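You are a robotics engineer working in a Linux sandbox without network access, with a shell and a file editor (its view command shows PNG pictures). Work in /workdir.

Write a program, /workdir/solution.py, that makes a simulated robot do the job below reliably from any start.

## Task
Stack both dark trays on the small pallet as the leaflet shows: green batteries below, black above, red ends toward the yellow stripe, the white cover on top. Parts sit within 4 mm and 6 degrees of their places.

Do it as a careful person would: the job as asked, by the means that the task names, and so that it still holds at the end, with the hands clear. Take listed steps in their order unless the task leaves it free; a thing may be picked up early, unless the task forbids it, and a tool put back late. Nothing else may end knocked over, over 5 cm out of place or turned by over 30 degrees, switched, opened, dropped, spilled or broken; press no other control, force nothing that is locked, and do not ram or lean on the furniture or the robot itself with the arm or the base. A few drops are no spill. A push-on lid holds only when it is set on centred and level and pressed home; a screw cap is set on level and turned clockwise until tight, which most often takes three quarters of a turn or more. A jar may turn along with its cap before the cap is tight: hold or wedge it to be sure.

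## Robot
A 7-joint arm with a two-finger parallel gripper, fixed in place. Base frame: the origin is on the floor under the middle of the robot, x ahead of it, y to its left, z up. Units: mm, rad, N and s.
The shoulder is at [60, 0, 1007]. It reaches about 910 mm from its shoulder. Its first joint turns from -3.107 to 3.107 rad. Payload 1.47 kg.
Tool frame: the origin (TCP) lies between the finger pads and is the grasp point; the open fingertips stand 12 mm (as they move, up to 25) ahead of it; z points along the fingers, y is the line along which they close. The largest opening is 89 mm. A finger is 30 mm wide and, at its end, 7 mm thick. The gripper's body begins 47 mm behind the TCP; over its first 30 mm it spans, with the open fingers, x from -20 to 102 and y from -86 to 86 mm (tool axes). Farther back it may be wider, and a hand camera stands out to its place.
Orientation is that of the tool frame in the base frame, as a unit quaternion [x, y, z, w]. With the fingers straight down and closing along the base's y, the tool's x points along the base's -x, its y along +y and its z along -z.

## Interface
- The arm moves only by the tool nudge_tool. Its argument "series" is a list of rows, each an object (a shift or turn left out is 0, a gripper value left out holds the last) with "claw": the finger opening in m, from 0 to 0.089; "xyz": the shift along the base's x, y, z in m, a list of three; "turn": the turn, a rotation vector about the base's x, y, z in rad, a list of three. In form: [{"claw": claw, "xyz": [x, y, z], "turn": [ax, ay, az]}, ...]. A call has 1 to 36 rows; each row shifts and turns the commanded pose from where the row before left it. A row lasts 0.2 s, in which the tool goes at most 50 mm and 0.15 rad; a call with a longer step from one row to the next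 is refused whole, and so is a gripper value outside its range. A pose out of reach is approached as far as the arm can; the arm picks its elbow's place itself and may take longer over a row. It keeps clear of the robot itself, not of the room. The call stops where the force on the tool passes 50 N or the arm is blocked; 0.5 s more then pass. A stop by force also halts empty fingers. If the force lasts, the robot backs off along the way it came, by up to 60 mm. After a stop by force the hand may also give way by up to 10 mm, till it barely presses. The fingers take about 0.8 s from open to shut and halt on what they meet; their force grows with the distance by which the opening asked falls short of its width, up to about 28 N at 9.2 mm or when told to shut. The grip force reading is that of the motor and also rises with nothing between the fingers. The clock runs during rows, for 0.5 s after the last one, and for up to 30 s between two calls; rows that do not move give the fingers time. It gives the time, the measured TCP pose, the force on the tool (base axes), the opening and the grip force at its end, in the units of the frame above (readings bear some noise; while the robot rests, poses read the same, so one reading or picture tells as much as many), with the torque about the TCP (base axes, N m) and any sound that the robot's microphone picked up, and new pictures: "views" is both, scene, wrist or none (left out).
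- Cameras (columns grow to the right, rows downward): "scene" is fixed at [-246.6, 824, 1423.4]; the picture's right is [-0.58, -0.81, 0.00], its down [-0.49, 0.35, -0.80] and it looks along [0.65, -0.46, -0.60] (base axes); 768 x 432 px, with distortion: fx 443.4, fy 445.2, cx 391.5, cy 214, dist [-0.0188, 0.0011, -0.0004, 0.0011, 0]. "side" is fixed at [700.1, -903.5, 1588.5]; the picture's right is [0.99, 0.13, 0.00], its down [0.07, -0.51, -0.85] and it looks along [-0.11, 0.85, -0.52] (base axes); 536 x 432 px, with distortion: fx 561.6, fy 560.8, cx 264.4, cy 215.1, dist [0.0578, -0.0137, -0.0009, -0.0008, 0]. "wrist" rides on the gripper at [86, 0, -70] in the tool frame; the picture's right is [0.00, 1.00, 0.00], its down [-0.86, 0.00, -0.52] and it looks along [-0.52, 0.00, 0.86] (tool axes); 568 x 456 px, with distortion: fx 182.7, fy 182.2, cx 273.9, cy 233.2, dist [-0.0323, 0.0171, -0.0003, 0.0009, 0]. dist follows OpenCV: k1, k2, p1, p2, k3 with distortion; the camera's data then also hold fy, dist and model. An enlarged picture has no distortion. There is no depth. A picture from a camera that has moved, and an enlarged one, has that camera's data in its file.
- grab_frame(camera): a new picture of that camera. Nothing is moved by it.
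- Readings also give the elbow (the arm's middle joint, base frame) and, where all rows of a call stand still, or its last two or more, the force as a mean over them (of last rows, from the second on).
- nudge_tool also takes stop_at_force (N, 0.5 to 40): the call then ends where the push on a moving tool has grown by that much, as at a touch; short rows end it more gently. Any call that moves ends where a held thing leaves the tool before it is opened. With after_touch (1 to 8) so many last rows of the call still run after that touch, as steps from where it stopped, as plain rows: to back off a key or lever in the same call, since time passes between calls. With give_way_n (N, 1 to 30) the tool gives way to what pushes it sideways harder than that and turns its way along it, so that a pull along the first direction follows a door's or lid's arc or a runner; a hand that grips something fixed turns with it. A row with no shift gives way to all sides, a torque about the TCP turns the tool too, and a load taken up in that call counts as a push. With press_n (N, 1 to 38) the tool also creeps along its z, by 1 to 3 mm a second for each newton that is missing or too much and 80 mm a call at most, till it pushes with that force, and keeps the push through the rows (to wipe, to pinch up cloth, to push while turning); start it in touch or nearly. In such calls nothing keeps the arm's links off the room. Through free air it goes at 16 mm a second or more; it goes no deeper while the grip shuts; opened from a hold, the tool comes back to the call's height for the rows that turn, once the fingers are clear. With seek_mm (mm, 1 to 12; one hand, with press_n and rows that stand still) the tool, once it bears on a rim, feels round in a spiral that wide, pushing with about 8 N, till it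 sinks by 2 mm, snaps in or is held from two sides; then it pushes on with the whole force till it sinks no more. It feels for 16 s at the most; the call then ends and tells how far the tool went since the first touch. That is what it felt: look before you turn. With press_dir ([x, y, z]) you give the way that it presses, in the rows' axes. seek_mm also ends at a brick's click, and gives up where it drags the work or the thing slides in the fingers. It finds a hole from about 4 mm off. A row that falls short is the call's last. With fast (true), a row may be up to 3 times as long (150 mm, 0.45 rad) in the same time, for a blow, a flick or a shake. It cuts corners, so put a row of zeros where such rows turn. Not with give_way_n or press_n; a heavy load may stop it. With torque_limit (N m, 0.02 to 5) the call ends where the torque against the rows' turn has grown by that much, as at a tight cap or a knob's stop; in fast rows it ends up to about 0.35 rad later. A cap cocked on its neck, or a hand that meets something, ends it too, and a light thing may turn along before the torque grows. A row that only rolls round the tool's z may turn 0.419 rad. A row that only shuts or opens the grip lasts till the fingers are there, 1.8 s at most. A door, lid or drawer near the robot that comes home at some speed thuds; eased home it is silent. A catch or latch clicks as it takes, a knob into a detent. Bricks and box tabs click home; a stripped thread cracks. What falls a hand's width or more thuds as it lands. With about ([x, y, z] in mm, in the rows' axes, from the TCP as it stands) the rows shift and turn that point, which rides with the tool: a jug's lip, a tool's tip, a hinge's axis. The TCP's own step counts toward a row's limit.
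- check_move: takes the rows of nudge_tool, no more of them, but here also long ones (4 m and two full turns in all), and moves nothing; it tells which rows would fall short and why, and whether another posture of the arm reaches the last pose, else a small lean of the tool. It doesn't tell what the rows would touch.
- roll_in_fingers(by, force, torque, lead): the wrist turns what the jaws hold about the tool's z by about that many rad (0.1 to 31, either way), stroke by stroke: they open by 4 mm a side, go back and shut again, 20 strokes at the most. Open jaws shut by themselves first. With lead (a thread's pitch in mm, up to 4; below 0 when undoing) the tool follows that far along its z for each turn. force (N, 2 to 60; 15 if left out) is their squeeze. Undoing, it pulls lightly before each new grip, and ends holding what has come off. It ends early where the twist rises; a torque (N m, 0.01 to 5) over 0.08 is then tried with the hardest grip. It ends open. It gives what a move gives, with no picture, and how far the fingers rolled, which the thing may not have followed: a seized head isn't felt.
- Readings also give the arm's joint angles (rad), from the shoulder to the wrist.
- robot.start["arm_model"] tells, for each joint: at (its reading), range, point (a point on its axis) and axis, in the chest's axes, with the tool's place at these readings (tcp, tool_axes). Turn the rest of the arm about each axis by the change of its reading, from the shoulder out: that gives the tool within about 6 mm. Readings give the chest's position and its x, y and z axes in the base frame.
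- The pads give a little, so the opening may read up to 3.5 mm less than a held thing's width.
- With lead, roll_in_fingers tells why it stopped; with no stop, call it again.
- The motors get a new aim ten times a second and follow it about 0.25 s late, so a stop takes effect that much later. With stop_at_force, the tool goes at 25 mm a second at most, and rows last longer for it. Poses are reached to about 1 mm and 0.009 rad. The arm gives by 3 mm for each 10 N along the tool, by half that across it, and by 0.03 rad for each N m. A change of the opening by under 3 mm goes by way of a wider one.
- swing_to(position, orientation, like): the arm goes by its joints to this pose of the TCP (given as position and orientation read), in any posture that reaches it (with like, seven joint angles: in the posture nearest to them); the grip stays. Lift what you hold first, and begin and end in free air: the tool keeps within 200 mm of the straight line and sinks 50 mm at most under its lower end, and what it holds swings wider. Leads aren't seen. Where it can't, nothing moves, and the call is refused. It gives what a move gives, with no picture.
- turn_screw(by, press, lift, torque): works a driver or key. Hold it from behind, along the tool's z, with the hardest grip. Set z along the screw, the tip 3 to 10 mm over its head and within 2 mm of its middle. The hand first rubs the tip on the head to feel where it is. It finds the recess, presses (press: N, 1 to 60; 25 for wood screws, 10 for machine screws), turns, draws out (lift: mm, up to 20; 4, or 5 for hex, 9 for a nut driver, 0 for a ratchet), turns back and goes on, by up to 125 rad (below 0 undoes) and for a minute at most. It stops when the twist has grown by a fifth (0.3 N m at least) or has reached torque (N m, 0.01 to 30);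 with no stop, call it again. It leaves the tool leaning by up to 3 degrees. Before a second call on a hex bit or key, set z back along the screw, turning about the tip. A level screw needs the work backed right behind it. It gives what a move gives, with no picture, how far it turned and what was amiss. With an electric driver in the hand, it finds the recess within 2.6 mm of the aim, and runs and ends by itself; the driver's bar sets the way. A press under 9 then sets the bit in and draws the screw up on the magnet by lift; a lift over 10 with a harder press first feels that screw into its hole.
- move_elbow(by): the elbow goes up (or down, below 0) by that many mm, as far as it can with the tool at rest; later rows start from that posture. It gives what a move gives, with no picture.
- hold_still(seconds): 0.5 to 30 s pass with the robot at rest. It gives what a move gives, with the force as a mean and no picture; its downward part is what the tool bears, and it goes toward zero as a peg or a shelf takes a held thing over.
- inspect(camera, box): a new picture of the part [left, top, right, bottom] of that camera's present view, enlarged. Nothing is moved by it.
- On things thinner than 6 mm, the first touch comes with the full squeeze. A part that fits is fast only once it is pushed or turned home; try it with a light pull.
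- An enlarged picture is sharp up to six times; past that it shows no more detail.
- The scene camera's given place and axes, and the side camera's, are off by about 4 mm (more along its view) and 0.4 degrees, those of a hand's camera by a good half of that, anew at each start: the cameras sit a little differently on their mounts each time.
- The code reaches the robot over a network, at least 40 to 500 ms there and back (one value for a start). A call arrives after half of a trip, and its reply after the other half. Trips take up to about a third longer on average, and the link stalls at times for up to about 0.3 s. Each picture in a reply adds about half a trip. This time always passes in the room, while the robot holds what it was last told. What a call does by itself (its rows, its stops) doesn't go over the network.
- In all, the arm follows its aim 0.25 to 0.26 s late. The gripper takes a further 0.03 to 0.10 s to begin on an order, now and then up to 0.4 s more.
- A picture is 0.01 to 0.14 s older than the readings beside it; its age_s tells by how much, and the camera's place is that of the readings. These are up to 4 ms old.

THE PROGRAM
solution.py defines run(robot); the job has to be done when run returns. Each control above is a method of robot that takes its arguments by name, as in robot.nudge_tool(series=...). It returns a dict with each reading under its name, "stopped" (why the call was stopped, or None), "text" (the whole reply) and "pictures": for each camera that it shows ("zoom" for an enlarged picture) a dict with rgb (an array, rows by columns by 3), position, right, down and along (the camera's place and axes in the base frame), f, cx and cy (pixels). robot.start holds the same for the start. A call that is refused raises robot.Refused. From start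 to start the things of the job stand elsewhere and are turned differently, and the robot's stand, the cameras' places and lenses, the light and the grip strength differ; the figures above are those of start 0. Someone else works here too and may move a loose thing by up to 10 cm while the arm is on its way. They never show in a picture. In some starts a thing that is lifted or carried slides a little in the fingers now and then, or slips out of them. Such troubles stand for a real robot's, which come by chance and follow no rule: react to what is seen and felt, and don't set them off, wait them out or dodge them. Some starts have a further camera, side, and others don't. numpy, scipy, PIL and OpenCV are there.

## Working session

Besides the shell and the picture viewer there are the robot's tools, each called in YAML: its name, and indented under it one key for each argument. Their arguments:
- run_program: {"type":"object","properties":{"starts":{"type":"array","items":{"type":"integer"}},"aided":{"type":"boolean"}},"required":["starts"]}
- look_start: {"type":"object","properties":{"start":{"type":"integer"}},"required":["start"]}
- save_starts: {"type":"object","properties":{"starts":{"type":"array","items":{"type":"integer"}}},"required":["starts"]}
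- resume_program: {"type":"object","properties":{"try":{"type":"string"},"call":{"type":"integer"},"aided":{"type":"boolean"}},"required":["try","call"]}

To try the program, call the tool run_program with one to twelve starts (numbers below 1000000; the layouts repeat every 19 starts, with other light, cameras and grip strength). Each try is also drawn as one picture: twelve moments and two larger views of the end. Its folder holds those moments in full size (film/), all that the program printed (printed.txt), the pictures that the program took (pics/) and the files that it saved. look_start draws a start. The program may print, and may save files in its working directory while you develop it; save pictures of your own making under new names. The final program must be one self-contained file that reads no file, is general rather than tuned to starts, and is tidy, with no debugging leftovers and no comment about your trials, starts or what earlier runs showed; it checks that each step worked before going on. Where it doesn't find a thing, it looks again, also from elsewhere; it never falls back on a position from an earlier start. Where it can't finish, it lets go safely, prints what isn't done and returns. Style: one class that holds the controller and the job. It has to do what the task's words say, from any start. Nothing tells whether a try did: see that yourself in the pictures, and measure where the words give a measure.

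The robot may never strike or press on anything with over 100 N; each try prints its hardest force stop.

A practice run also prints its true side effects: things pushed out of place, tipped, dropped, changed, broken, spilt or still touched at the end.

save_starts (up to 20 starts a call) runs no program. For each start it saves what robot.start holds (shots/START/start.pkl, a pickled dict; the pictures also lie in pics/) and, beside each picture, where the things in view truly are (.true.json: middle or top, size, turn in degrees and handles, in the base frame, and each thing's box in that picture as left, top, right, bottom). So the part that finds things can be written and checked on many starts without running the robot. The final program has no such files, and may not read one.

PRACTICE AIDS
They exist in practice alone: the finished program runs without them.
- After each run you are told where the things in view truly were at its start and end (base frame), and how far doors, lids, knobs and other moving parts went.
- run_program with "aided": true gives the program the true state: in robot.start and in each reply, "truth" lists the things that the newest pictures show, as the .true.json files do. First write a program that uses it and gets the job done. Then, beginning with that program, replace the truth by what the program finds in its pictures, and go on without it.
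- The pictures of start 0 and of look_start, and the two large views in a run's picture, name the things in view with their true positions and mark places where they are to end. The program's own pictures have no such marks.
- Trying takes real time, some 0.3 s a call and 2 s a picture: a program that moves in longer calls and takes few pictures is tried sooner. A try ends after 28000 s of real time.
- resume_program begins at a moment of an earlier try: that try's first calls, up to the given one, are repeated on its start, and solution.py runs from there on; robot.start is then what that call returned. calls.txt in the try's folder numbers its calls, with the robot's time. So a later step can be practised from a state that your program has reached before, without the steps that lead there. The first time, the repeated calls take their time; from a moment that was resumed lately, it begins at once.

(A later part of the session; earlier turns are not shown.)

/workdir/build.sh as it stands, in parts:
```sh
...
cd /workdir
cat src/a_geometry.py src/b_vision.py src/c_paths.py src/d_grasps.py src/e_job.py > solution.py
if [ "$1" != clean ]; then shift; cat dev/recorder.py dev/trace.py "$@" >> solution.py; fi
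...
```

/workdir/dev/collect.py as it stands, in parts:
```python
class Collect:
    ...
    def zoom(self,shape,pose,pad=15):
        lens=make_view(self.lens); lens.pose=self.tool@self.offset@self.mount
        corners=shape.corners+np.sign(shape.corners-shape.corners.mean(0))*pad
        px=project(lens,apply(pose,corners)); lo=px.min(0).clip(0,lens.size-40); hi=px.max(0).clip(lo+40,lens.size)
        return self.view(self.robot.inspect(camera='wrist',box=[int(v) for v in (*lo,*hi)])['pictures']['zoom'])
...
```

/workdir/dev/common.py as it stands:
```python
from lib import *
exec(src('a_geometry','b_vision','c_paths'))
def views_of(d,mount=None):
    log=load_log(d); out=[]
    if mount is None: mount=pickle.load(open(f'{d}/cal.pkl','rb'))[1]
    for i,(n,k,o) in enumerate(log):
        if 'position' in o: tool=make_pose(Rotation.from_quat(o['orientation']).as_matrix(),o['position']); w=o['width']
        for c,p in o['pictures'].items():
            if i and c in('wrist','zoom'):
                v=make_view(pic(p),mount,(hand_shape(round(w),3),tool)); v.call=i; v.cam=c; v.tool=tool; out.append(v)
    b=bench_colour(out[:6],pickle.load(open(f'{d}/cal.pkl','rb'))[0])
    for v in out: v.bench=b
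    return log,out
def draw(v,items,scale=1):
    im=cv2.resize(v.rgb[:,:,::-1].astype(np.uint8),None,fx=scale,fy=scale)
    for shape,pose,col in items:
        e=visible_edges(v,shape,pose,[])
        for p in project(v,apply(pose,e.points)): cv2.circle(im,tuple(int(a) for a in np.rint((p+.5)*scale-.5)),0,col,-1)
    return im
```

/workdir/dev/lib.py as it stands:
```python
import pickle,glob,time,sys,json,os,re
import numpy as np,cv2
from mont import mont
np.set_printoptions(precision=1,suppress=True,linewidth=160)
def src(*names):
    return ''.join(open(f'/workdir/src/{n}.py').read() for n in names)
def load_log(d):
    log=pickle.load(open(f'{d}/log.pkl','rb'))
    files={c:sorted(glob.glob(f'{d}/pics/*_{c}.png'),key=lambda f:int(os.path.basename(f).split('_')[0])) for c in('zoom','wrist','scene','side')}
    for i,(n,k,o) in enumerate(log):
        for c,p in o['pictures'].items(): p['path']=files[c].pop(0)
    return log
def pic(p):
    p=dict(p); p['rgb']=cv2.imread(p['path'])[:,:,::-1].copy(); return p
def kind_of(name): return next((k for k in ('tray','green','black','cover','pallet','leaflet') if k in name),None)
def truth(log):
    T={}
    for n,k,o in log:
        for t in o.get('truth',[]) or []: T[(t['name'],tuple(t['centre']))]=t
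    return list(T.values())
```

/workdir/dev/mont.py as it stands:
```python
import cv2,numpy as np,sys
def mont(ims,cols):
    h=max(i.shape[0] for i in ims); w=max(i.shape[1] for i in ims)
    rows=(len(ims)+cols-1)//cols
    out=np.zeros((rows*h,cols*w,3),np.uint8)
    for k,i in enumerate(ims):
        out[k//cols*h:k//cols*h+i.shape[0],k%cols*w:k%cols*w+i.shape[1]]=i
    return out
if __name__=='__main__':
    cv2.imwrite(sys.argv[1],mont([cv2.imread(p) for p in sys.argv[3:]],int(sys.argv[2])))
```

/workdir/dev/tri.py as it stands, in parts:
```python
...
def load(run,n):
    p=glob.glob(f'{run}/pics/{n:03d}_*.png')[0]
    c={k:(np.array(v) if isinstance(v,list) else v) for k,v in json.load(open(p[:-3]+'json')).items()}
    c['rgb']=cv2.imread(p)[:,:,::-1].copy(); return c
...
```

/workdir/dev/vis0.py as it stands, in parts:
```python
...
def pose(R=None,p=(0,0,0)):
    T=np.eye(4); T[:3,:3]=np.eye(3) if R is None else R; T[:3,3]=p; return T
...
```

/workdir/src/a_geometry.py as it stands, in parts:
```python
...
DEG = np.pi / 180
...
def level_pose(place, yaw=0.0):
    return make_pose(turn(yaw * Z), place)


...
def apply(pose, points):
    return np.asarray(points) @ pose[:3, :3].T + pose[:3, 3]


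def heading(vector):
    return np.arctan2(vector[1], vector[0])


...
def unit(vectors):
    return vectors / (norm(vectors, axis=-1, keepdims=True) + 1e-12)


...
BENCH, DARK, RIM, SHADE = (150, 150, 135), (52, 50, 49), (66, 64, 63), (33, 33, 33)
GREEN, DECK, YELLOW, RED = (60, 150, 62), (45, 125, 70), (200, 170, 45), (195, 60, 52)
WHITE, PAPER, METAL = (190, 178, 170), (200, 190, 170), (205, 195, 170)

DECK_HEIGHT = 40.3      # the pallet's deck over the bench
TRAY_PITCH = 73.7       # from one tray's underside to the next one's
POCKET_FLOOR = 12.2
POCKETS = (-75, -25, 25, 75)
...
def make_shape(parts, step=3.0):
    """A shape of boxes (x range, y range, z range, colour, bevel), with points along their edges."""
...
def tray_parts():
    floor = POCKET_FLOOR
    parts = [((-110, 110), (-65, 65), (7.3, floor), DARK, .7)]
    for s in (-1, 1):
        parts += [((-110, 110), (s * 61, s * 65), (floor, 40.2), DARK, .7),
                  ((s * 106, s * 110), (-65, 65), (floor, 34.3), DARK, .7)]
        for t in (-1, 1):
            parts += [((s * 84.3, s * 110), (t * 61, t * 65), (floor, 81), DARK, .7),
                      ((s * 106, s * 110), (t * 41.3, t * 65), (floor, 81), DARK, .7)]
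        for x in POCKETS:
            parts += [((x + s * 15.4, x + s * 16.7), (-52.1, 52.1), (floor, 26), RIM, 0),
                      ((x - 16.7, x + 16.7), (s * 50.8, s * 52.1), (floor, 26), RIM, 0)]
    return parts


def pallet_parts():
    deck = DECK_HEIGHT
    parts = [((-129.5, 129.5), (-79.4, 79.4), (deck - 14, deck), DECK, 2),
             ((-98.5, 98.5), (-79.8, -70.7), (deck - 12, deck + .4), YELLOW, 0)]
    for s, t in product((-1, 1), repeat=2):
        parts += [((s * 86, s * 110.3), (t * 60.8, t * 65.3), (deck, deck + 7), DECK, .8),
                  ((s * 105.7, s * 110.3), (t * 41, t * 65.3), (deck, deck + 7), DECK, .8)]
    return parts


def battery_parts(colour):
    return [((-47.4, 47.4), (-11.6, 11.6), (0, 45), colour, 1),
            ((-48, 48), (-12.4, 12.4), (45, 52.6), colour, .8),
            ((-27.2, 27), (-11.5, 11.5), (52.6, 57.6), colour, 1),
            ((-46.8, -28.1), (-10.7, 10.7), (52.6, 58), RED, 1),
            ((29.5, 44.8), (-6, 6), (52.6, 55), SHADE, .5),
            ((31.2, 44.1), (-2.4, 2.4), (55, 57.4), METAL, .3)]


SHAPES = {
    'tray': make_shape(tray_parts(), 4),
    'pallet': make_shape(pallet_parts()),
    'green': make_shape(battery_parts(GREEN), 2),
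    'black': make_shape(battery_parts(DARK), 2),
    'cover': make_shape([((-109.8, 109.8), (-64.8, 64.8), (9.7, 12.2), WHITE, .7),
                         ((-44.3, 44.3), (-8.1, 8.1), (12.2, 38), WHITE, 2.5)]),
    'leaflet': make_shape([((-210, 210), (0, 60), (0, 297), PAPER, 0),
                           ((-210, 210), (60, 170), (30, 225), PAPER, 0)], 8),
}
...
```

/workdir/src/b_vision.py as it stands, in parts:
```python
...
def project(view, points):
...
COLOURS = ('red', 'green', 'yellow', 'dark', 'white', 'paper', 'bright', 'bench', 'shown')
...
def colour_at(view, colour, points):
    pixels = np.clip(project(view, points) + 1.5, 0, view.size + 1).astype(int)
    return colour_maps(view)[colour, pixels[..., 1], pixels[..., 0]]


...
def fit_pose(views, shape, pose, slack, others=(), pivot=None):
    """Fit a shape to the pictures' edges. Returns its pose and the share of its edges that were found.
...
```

```bash
cd /workdir; ls runs/010_start0/film | head -20; ls runs/010_start0/pics | tail -12; ls runs/010_start9/pics | tail -10; python3 - <<'E'
import pickle
s=pickle.load(open('shots/0/start.pkl','rb')); print(s['arm_model'])
E
grep -h '] pallet' runs/010_*/trace.txt | cut -c1-150
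```

```text
00_0s.png
01_30s.png
02_67s.png
03_96s.png
04_130s.png
05_172s.png
06_232s.png
07_295s.png
08_368s.png
09_462s.png
10_608s.png
11_754s.png
380_wrist.json
380_wrist.png
382_wrist.json
382_wrist.png
384_wrist.json
384_wrist.png
386_wrist.json
386_wrist.png
388_wrist.json
388_wrist.png
390_wrist.json
390_wrist.png
351_wrist.json
351_wrist.png
354_wrist.json
354_wrist.png
356_wrist.json
356_wrist.png
358_wrist.json
358_wrist.png
360_wrist.json
360_wrist.png
{'at': [1.22993, -0.76986, -0.70773, 2.17224, -0.46984, 1.60047, -2.47767], 'range': [[-3.05433, 3.05433], [-2.02458, 2.05949], [-3.05433, 3.05433], [-0.05236, 3.15905], [-3.05433, 3.05433], [-1.65806, 3.10669], [-3.05433, 3.05433]], 'point': [[60.0, 0.0, 0.0], [60.0, 0.0, 0.0], [-8.2, -192.2, 210.4], [33.6, -176.6, 238.2], [323.2, 5.4, 317.4], [323.2, 5.4, 317.4], [383.1, 52.2, 220.4]], 'axis': [[0.0, 0.0, 1.0], [-0.9424, 0.3344, 0.0], [-0.2327, -0.6559, 0.718], [-0.56, 0.694, 0.4525], [0.7873, 0.6158, 0.0297], [-0.6161, 0.7877, 0.0], [0.0001, 0.0, -1.0]], 'slides': [False, False, False, False, False, False, False], 'tcp': [383.1, 52.2, 70.6], 'tool_axes': [[-1.0, 0.0001, -0.0001], [0.0001, 1.0, 0.0], [0.0001, 0.0, -1.0]]}
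[13 30s] pallet [584.2 371.1 738.6] yaw -45.0 up [  0.   0. 100.] mount [-0.4 -1.5 -2.8] [-1.6 -1.3 -2.6] bench [158.  161.2 148.8]
[13 27s] pallet [547.7 266.1 739.3] yaw -44.9 up [  0.   0. 100.] mount [-2.1 -2.3  1.5] [-5.8  1.  -5.7] bench [156.1 151.5 131.4]
[13 29s] pallet [548.4 336.3 738.2] yaw -45.0 up [  0.   0. 100.] mount [ 2.6  0.1 -0.8] [-0.5  1.  -0.9] bench [150.2 149.9 136.2]
[13 29s] pallet [525.8  49.4 738.2] yaw -89.9 up [  0.   0. 100.] mount [-0.5  0.4  6.5] [-0.8  1.6 -1. ] bench [124.4 123.8 108.6]
[13 30s] pallet [477.8 477.2 738.6] yaw -45.1 up [  0.   0. 100.] mount [ 3.1 -0.3 -0.7] [1.1 1.7 0.2] bench [136.7 137.6 126.4]
[13 29s] pallet [619.3 336.3 737.9] yaw -45.3 up [  0.   0. 100.] mount [-2.3  0.8  5.4] [ 1.6 -6.   4.7] bench [159.8 165.1 155. ]
[13 32s] pallet [582.7 370.7 737.2] yaw -45.3 up [  0.   0. 100.] mount [ 1.  -0.3  6.6] [-1.3 -0.2  1.2] bench [151.5 159.9 149.6]
[13 30s] pallet [548.2 334.8 738. ] yaw -45.2 up [  0.   0. 100.] mount [-1.6 -0.5  3.5] [-2.2 -1.7  5.8] bench [154.2 156.4 138.1]
```

```bash
cd /workdir; a=$(ls runs/010_start0/pics/*wrist.png | tail -4 | head -2); b=$(ls runs/010_start9/pics/*wrist.png | tail -4 | head -2); python3 dev/mont.py v/m.png 2 $a $b
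```

```text
(no output)
```

View /workdir/v/m.png

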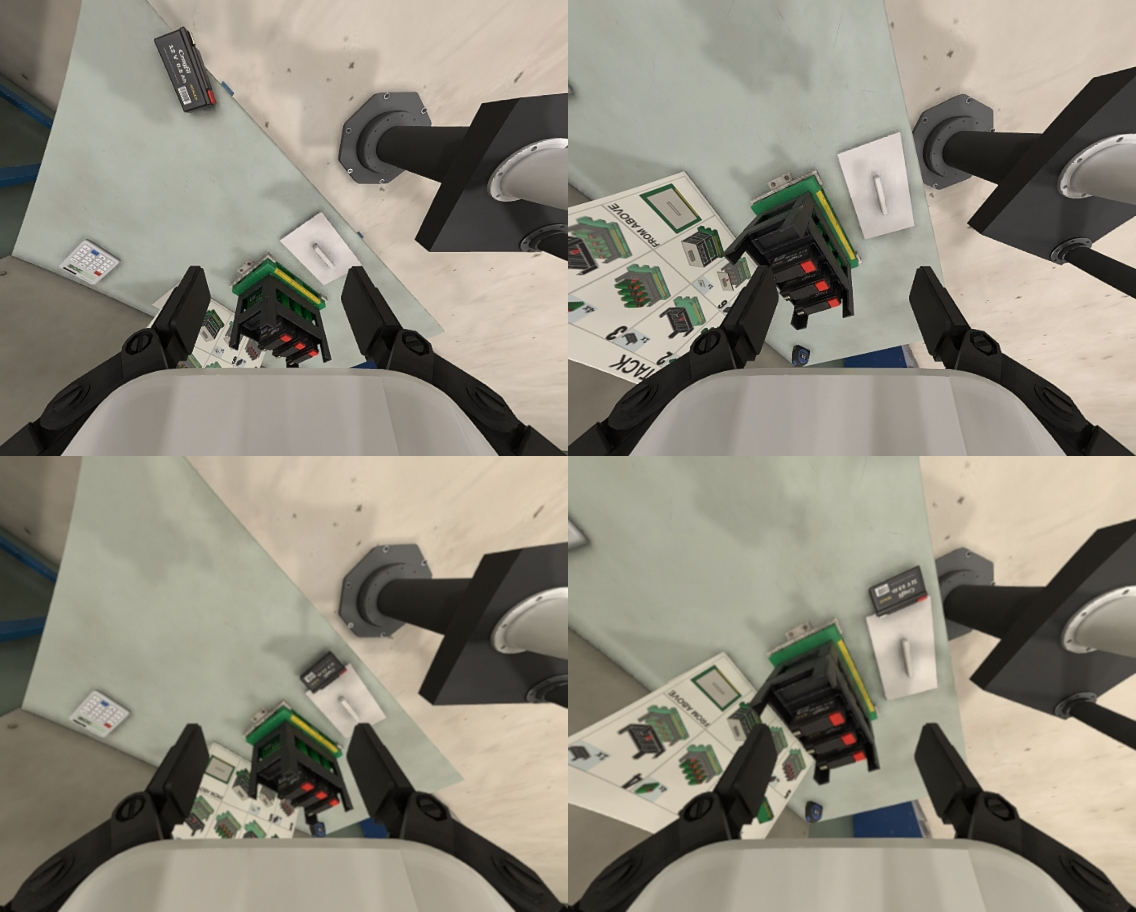

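```bash
cd /workdir; python3 - <<'E'
import sys; sys.path.insert(0,'dev')
from lib import *
for s,calls in ((0,(34,67,80,218,232)),(9,(216,))):
    log=pickle.load(open(f'runs/010_start{s}/log.pkl','rb'))
    for c in calls:
        n,k,o=log[c]; print(s,c,len(k['series']),log[c-1][2]['position'],o['position'],o['stopped'], o.get('sound'))
print(log[216][2].keys())
E
grep -n 'plan green\|plan black' runs/010_start0/trace.txt | cut -c1-60 | awk 'NR%1==0' | paste - - | head -20; for s in 17 0 4 1 13 3 7 9; do grep touch runs/010_start$s/trace.txt | sed -E 's/.* d (\[[^]]*\]) r.*/\1/' | tr -s ' ' | paste -sd' '; done
```

```text
0 34 3 [337.4, 677.9, 772.5] [336.9, 677.5, 792.7] stopped in row 3: the held thing left the tool; the commanded pose is now the measured one None
0 67 23 [130.2, 620.1, 811.3] [443.1, 500.8, 939.5] stopped in row 17: the held thing left the tool; the commanded pose is now the measured one None
0 80 24 [359.9, 440.8, 811.8] [381.7, 440.9, 938.7] stopped in row 8: the held thing left the tool; the commanded pose is now the measured one None
0 218 36 [618.8, 111.2, 813.0] [621.8, 112.6, 970.5] stopped in row 7: the held thing left the tool; the commanded pose is now the measured one None
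0 232 27 [721.4, -23.4, 812.8] [701.8, 132.6, 1013.3] stopped in row 14: the held thing left the tool; the commanded pose is now the measured one None
9 216 22 [528.4, 70.8, 812.6] [528.1, 73.6, 973.3] stopped in row 7: the held thing left the tool; the commanded pose is now the measured one None
dict_keys(['stopped', 'text', 'clock', 'position', 'orientation', 'wrist_force', 'torque', 'width', 'grasp_force', 'joint angles', 'elbow', "joints allow a turn about the tool's z of", 'chest position', 'chest axes', 'stopped in row 7', 'pictures'])
22:[57 136s] plan green [129.8 622.1 738. ] cost 0.0 w 25 op	23:[59 143s] plan green [129.7 620.7 738.6] cost 0.0 w 25 op
29:[69 166s] plan green [360.  440.3 738.7] cost 0.0 w 25 op	30:[71 172s] plan green [360.1 440.3 738.7] cost 0.0 w 25 op
36:[82 194s] plan green [234.4 488.4 738.8] cost 0.0 w 25 op	37:[84 198s] plan green [234.6 489.  738.7] cost 0.0 w 25 op
46:[101 232s] plan green [129.8 620.5 738.9] cost 0.0 w 25 o	50:[105 242s] plan green [301.7 372.9 738.7] cost 0.0 w 25 o
51:[107 248s] plan green [302.  373.2 738.8] cost 0.0 w 25 o	63:[129 291s] plan green [335.6 566.9 738.7] cost 0.0 w 25 o
64:[131 295s] plan green [334.7 566.1 738.6] cost 0.0 w 25 o	76:[156 340s] plan green [360.9 439.8 738.8] cost 0.0 w 25 o
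77:[158 345s] plan green [361.6 440.3 738.7] cost 0.0 w 25 o	102:[208 444s] plan black [619.7 109.8 738.6] cost 0.0 w 25 
103:[210 453s] plan black [618.6 110.7 738.6] cost 0.0 w 25 	109:[220 474s] plan black [722.4 -25.2 738.6] cost 0.0 w 25 
110:[222 479s] plan black [722.2 -24.2 738.6] cost 0.0 w 25 	116:[234 504s] plan black [618.6 110.8 738.8] cost 0.0 w 25 
117:[236 510s] plan black [630.3 123.  738.7] cost 0.0 w 25 	126:[254 547s] plan black [721.8 -24.5 738.9] cost 0.0 w 25 
130:[258 557s] plan black [578.2  35.7 738.8] cost 0.1 w 25 	131:[260 565s] plan black [578.9  35.1 738.6] cost 0.1 w 25 
140:[280 604s] plan black [717.9 223.  738.5] cost 1.9 w 25 	141:[282 608s] plan black [716.7 222.6 738.7] cost 1.9 w 25 
[-0.3 0.4 7. ] [-0.3 0. 9.1] [0.6 0.6 9.3] [0.1 0.6 8.8] [ 0.9 -0.4 9.8] [-0.9 -1.2 19.5] [0.2 0.3 7.1] [ 0.5 -0.3 9.4] [0. 0. 8.3] [0.6 0.6 9.3] [-1. 0. 9.5] [-0.3 0.5 8.1]
[ 0.8 -0.3 4.8] [ 1. 0.3 11.4] [ 0.6 0.5 11.8] [ 0.2 -0.8 11.2] [-0.3 -1.2 11.7] [ 0.6 -0.2 11.3] [ 0.3 0.2 11.7] [ 0.4 0.2 11.5] [ 0.3 0.2 11.3] [-0.2 -0.5 9.5] [-0.5 0.7 9.6] [-0.1 -0.2 7.9] [0.4 0.6 7.4]
[0.2 0. 9.2] [-0.1 0.3 22. ] [-0.7 0.6 10.3] [ 0.2 -0.4 10.7] [ 1. -0.1 10.6] [ 0.3 0.6 10.8] [0.3 0.6 7.6] [-0.2 0. 23.1] [-1. -0.6 12.4] [-1.4 1. 11.8] [ 0.3 -1.5 12.4]  return self.follow(poses + poses[-1:] * rest, touch)
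[-0. -0.4 8.8] [-0.4 0.4 9.6] [0.4 0.3 9.4] [0.5 0.1 9.3] [-0.1 0. 10.7] [ 0.6 -0. 7.8] [ 0.6 -0.1 8.2] [0.3 0.7 8.6] [-0.2 -0.1 8. ] [ 0.5 0.1 10.5] [0.4 0. 7.6]
[-0.1 1.3 8.4] [ 0.1 -0.5 13.4] [-0.2 -0.4 13.6] [ 0.8 -0.7 13.1] [ 0.4 0.2 13.1]  return self.follow(poses + poses[-1:] * rest, touch)
[1.1 0.5 6.7] [ 0.8 -0.1 9.8] [ 0.4 0.2 19.6] [0.7 0.1 9.2] [-0.2 0.8 19.6] [ 0.8 -0.2 9.2] [-0.1 0.5 9.5] [-1.1 -0.3 6.7] [ 0.5 -0. 8.9] [-0.1 0. 9. ] [1.1 1.7 8.6]  return self.follow(poses + poses[-1:] * rest, touch)
[ 0.5 -0.2 3.9] [1.1 0.7 3.3] [-0.4 0.3 8.7] [-0.5 0.3 9.9] [ 0.8 -0.3 9.2] [1.2 1.1 9.5] [ 1.1 -0.3 9.8] [ 0.3 -0.3 6.6] [ 0.3 -0.1 8.8] [-0.3 -0.1 8.1] [0. 0.1 9.8] [0.4 0.2 8.9] [0.2 0.1 7.9]
[ 0.1 1.8 12.7] [ 0.6 0.3 13.3] [-0.7 -0.8 12.3] [0.6 1.6 7.8] [-0.4 -0. 9.9] [-1. 0.3 9.4] [ 1. -0.8 9.7] [ 1. -0.7 9.9] [0.8 0.4 7.7] [-0.3 0.9 21.7] [-0.2 0.8 9.6] [ 0.2 0.5 10.1] [ 1.1 -0.2 11.7] [-0.8 0.3 10.7]
```

```bash
cd /workdir; python3 - <<'E'
import sys; sys.path.insert(0,'dev')
from lib import *
out=[]
for s,ns in ((7,(21,22,23,6)),(9,(3,6))):
    d=f'runs/010_start{s}'; log=load_log(d); F=pickle.load(open(d+'/fits.pkl','rb'))
    for f in F:
        if f['n'] in ns: out.append(log[f['calls'][0]][2]['pictures']['zoom']['path'])
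ims=[cv2.resize(cv2.imread(p),None,fx=1,fy=1) for p in out]
ims=[cv2.resize(i,None,fx=440/max(i.shape[:2]),fy=440/max(i.shape[:2]),interpolation=cv2.INTER_AREA) for i in ims]
W=np.zeros((880,1320,3),np.uint8)
for k,i in enumerate(ims): W[k//3*440:k//3*440+i.shape[0],k%3*440:k%3*440+i.shape[1]]=i
cv2.imwrite('v/m.png',W)
E
```

```text
(no output)
```

View /workdir/v/m.png

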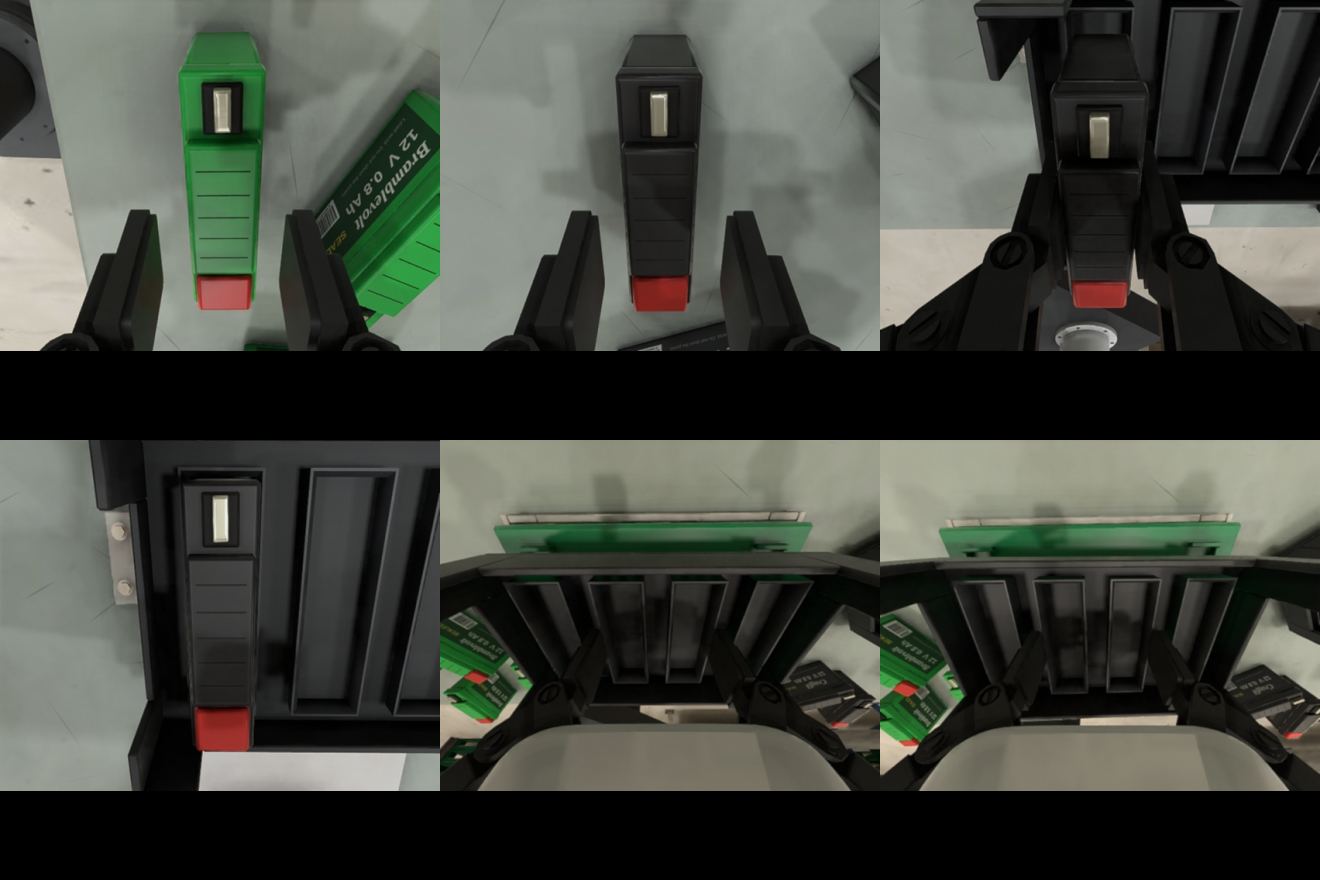

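```bash
cd /workdir; cat > dev/t_label.py <<'E'
from common import *
best={}
for s in (7,1,3,17,9):
    d=f'runs/010_start{s}'; log,V=views_of(d); F=pickle.load(open(d+'/fits.pkl','rb'))
    # accurately measured standing poses
    B=[(f['kind'],f['pose'],f['calls'][0]) for f in F if f['kind'] in('green','black') and f['pose'][2,3]<745]
    for v in V:
        if v.cam!='zoom': continue
        for k,p,c in B:
            if v.call>c: continue
            for name,n,o,u,w,size in (('+y',Y,[-50,11.6,60],X,-Z,(100,62)),('-y',-Y,[-50,-11.6,60],X,-Z,(100,62))):
                cen=apply(p,np.array(o)+u*size[0]/2+w*size[1]/2); r=v.pose[:3,3]-cen; cs=unit(r)@(p[:3,:3]@n)
                g=np.array(o)+np.arange(size[0]*5)[None,:,None]/5*u+np.arange(size[1]*5)[:,None,None]/5*w if cs>.45 else None
                if g is None: continue
                px=project(v,apply(p,g[::20,::20]))
                if (px<0).any() or (px>v.size).any(): continue
                if colour_at(v,COLOURS.index('shown'),apply(p,g[::20,::20])).min()<1: continue
                q=cs*v.focal[0]/norm(r)
                best.setdefault((k,name),[]).append((q,cv2.remap(v.rgb,project(v,apply(p,g)).astype(np.float32),None,cv2.INTER_LINEAR)))
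rows=[]
for key in sorted(best):
    L=sorted(best[key],key=lambda a:-a[0])[:2]; print(key,[round(a[0],1) for a in L]); L=(L*2)[:2]
    rows.append(np.hstack([a[1] for a in L]))
im=np.vstack(rows)[:,:,::-1].clip(0,255); im=(255*(im/255)**.7).astype(np.uint8).copy()
for x in range(0,1000,50):
    for y in range(0,im.shape[0],310): cv2.line(im,(x,y),(x,y+6),(0,255,255),1)
cv2.imwrite('v/m.png',im)
E
python3 dev/t_label.py; python3 -c "
import cv2,glob
print({cv2.imread(f).shape for f in glob.glob('/workdir/runs/010_start1/pics/*zoom.png')})"
```

```text
('black', '+y') [np.float64(0.4), np.float64(0.4)]
('black', '-y') [np.float64(0.6), np.float64(0.6)]
('green', '+y') [np.float64(0.4), np.float64(0.3)]
('green', '-y') [np.float64(0.4), np.float64(0.3)]
{(453, 568, 3)}
```

View /workdir/v/m.png

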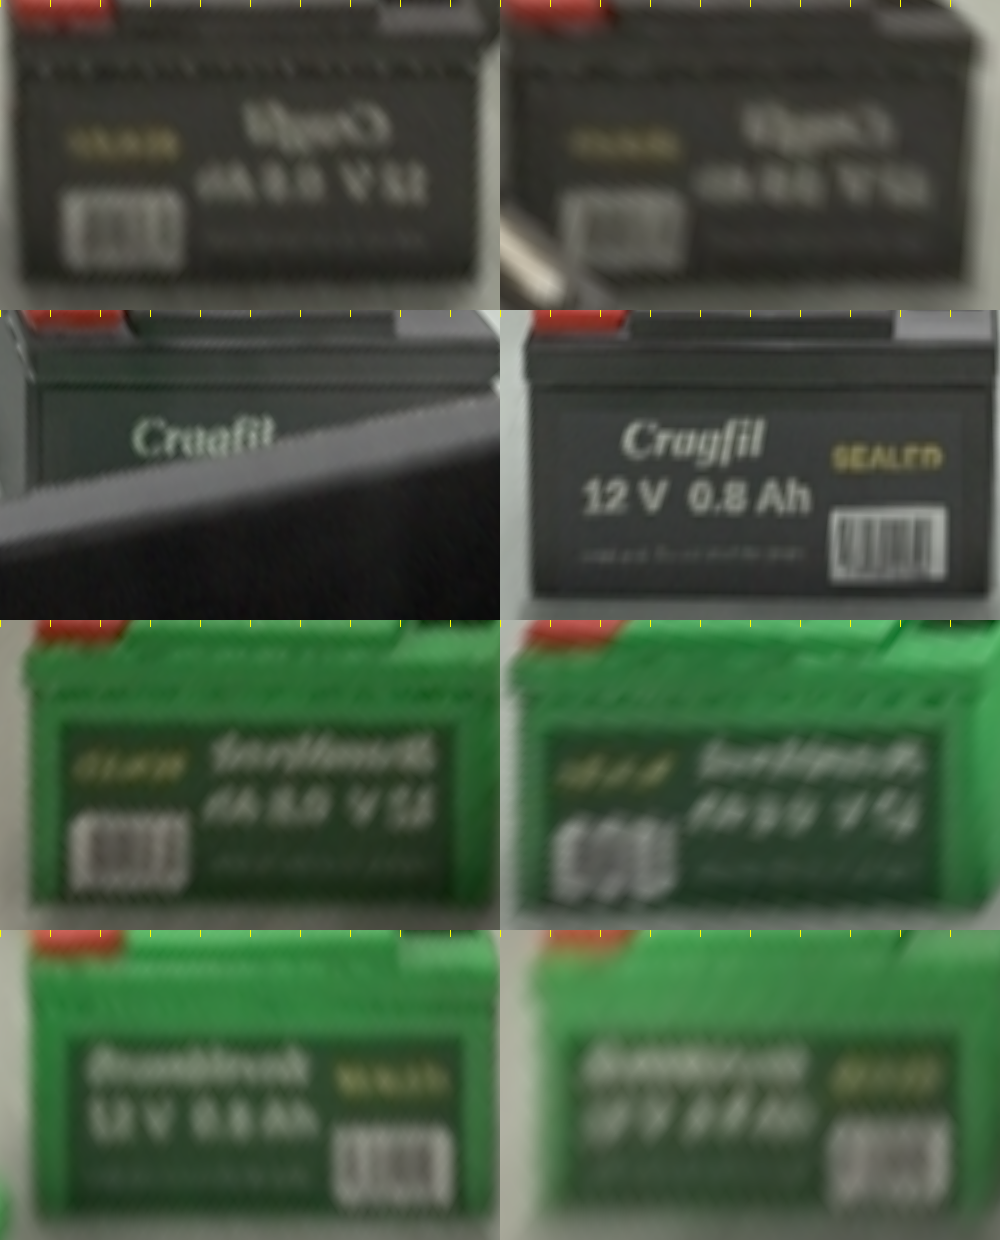

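```bash
cd /workdir; python3 - <<'E'
p='src/a_geometry.py'; s=open(p).read()
s=s.replace('''GREEN, DECK, YELLOW, RED = (60, 150, 62), (45, 125, 70), (200, 170, 45), (195, 60, 52)
WHITE, PAPER, METAL = (190, 178, 170), (200, 190, 170), (205, 195, 170)

DECK_HEIGHT = 40.3      # the pallet's deck over the bench
TRAY_PITCH = 73.7       # from one tray's underside to the next one's
''','''GREEN, LABEL, DECK, YELLOW = (60, 150, 62), (38, 80, 42), (45, 125, 70), (200, 170, 45)
WHITE, PAPER, METAL = (190, 178, 170), (200, 190, 170), (205, 195, 170)
RED, BARCODE = (195, 60, 52), (170, 170, 165)

DECK_HEIGHT = 40.0      # the pallet's deck over the bench
TRAY_PITCH = 73.2       # from one tray's underside to the next one's
''')
s=s.replace("""    parts = [((-110, 110), (-65, 65), (7.3, floor), DARK, .7)]
""","""    parts = [((-90, 90), (-45, 45), (0, 7.3), DARK, 0), ((-110, 110), (-65, 65), (7.3, floor), DARK, .7)]
""")
s=s.replace("    deck = DECK_HEIGHT\n","    deck = DECK_HEIGHT - 1.4        # its rounded edges show a little below its top\n")
s=s.replace("def battery_parts(colour):\n    return [((-47.4, 47.4), (-11.6, 11.6), (0, 45), colour, 1),\n",
"""def battery_parts(colour, label):
    return [((-47.4, 47.4), (-11.6, 11.6), (0, 45), colour, 1),
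            ((-39.5, 39.5), (-11.65, 11.65), (2, 38.5), label, 0),
            ((15.5, 38), (-11.7, 0), (4, 19), BARCODE, 0),
            ((-38, -15.5), (0, 11.7), (4, 19), BARCODE, 0),
""")
s=s.replace("battery_parts(GREEN)","battery_parts(GREEN, LABEL)").replace("battery_parts(DARK)","battery_parts(DARK, DARK)")
s=s.replace("""    'cover': make_shape([((-109.8""","""    'cover': make_shape([((-90, 90), (-45, 45), (0, 9.7), WHITE, 0),
                         ((-109.8""")
s=s.replace("""    'leaflet': make_shape([((-210, 210), (0, 60), (0, 297), PAPER, 0),
                           ((-210, 210), (60, 170), (30, 225), PAPER, 0)], 8),""","""    'leaflet': make_shape([((-210, 210), (0, 60), (z, z + 33), PAPER, 0) for z in range(0, 297, 33)] +
                          [((-210, 210), (60, 170), (30, 225), PAPER, 0)], 8),""")
open(p,'w').write(s)
E
cat > dev/t_hand.py <<'E'
from common import *
from multiprocessing import Pool
T={17:((526,50),(528,50)),0:((584,372),(584,371)),4:((620,338),(620,337)),1:((548,265),(549,265)),13:((548,336),None),3:((479,478),(479,479)),7:((583,372),(583,374)),9:((548,335),(548,336))}
def job(s):
    d=f'runs/010_start{s}'; log,V=views_of(d); V={v.call:v for v in V}; F=pickle.load(open(d+'/fits.pkl','rb')); P=pickle.load(open(d+'/cal.pkl','rb'))[0]
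    out=f'== {s}\n'; last=None
    for f in F:
        if f['pivot'] is None or f['kind'] not in('green','black'): continue
        lvl=int(f['kind']=='black'); tr=[p for k,p in f['others'] if k=='tray' and abs(p[2,3]-780-73*lvl)<8][0]
        t=np.r_[T[s][lvl],780+73.2*lvl]
        if last!=lvl: out+=f"\n believed {(tr[:3,3]-t)@P[:3,:3]}:"; last=lvl
        g=level_pose(np.r_[tr[:2,3],t[2]],heading(tr[:3,0]))
        oth=[(SHAPES[k],p) for k,p in f['others'] if p is not tr]+[(SHAPES[f['kind']],f['pose'])]
        p,sup=fit_pose([V[f['calls'][0]]],SHAPES['tray'],g,np.array([3,3,.3,0,0,1.5*DEG]),oth)
        out+=f" {((p[:3,3]-t)@P[:3,:3])[:2]}{sup:.1f}"
    return out
with Pool(8) as p: print('\n'.join(p.map(job,T)))
E
nproc; python3 dev/t_hand.py | tr -s ' '
```

```text
2
== 17

 believed [ 0.6 1. -0.8]: [0.4 0.6]0.7 [0.6 0.6]0.7 [0.2 0.6]0.7 [0.3 1.2]0.7
 believed [ 0.8 0.1 -1.5]: [ 0.6 -0.2]0.7 [ 0.8 -0.1]0.7 [ 0.9 -0.1]0.7 [0.6 0.3]0.6
== 0

 believed [ 0.7 0.1 -3.1]: [ 1.3 -0.2]0.7 [ 1.7 -0. ]0.7 [1.6 0. ]0.7 [1.4 0.3]0.7 [1.5 0.1]0.7 [1.2 1.2]0.7 [1.3 0.9]0.7 [1.2 1.1]0.7
 believed [ 0.2 0.4 -0.9]: [ 0.3 -0.2]0.8 [0.2 0.1]0.7 [-0.5 0.9]0.7
== 4

 believed [ 0.4 -0.1 -1.3]: [ 0.6 -1.7]0.6 [ 0.8 -1.2]0.7 [-0.4 -0.7]0.6 [-0.2 -0.3]0.6 [-0.1 1.5]0.7
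 believed [-0.7 1.9 -3.2]: [-0.3 0.5]0.7 [-0.3 0.6]0.7 [-0. 0.5]0.7 [-1.3 0.8]0.7
== 1

 believed [-0.4 0.6 -0.1]: [0. 0.5]0.8 [-0.8 0.3]0.7 [-1. 0.4]0.7 [-0.9 0.7]0.7
 believed [-0.5 0.2 -0.4]: [-0.8 0.4]0.7 [-0.3 0.3]0.7 [-0.2 0.4]0.8 [-0.5 0.5]0.8
== 13

 believed [-1.3 1.8 -5.2]: [0.4 0.4]0.8 [-0.6 0.9]0.8 [-1. 0.6]0.7 [-1. 0.9]0.8
== 3

 believed [ 0.2 0.2 -0.7]: [ 0.1 -0.4]0.7 [ 0.1 -0.3]0.6 [-0. -0.2]0.6 [ 0.4 -0.4]0.6 [ 0.3 -0.1]0.6 [ 0.4 -0.3]0.5
 believed [ 0.1 -1.3 -1.1]: [ 0.1 -1.8]0.8 [ 0.1 -0.9]0.8 [-0. -0.9]0.8
== 7

 believed [-0.5 -0.4 -2.3]: [-1.5 0.6]0.5 [-1.2 -0.2]0.5 [-4.4 -0.1]0.5 [-0.7 1. ]0.6
 believed [ 1. -1.6 -2.3]: [-0.4 0.3]0.5 [-0.1 -1.5]0.4 [-0.4 -1.7]0.6 [ 0.2 -1.1]0.6
== 9

 believed [ 0. -1.3 -1.2]: [-0.2 -2.2]0.7 [ 0.2 -1.8]0.6 [-0.1 -1.4]0.6 [ 0.8 -1.1]0.7
 believed [ 0.4 -1.4 -1.8]: [ 0.3 -2.6]0.6 [ 0.4 -2.8]0.7 [ 0.6 -1.8]0.7 [ 0.1 -1.2]0.8 [ 0.4 -1.2]0.8
```

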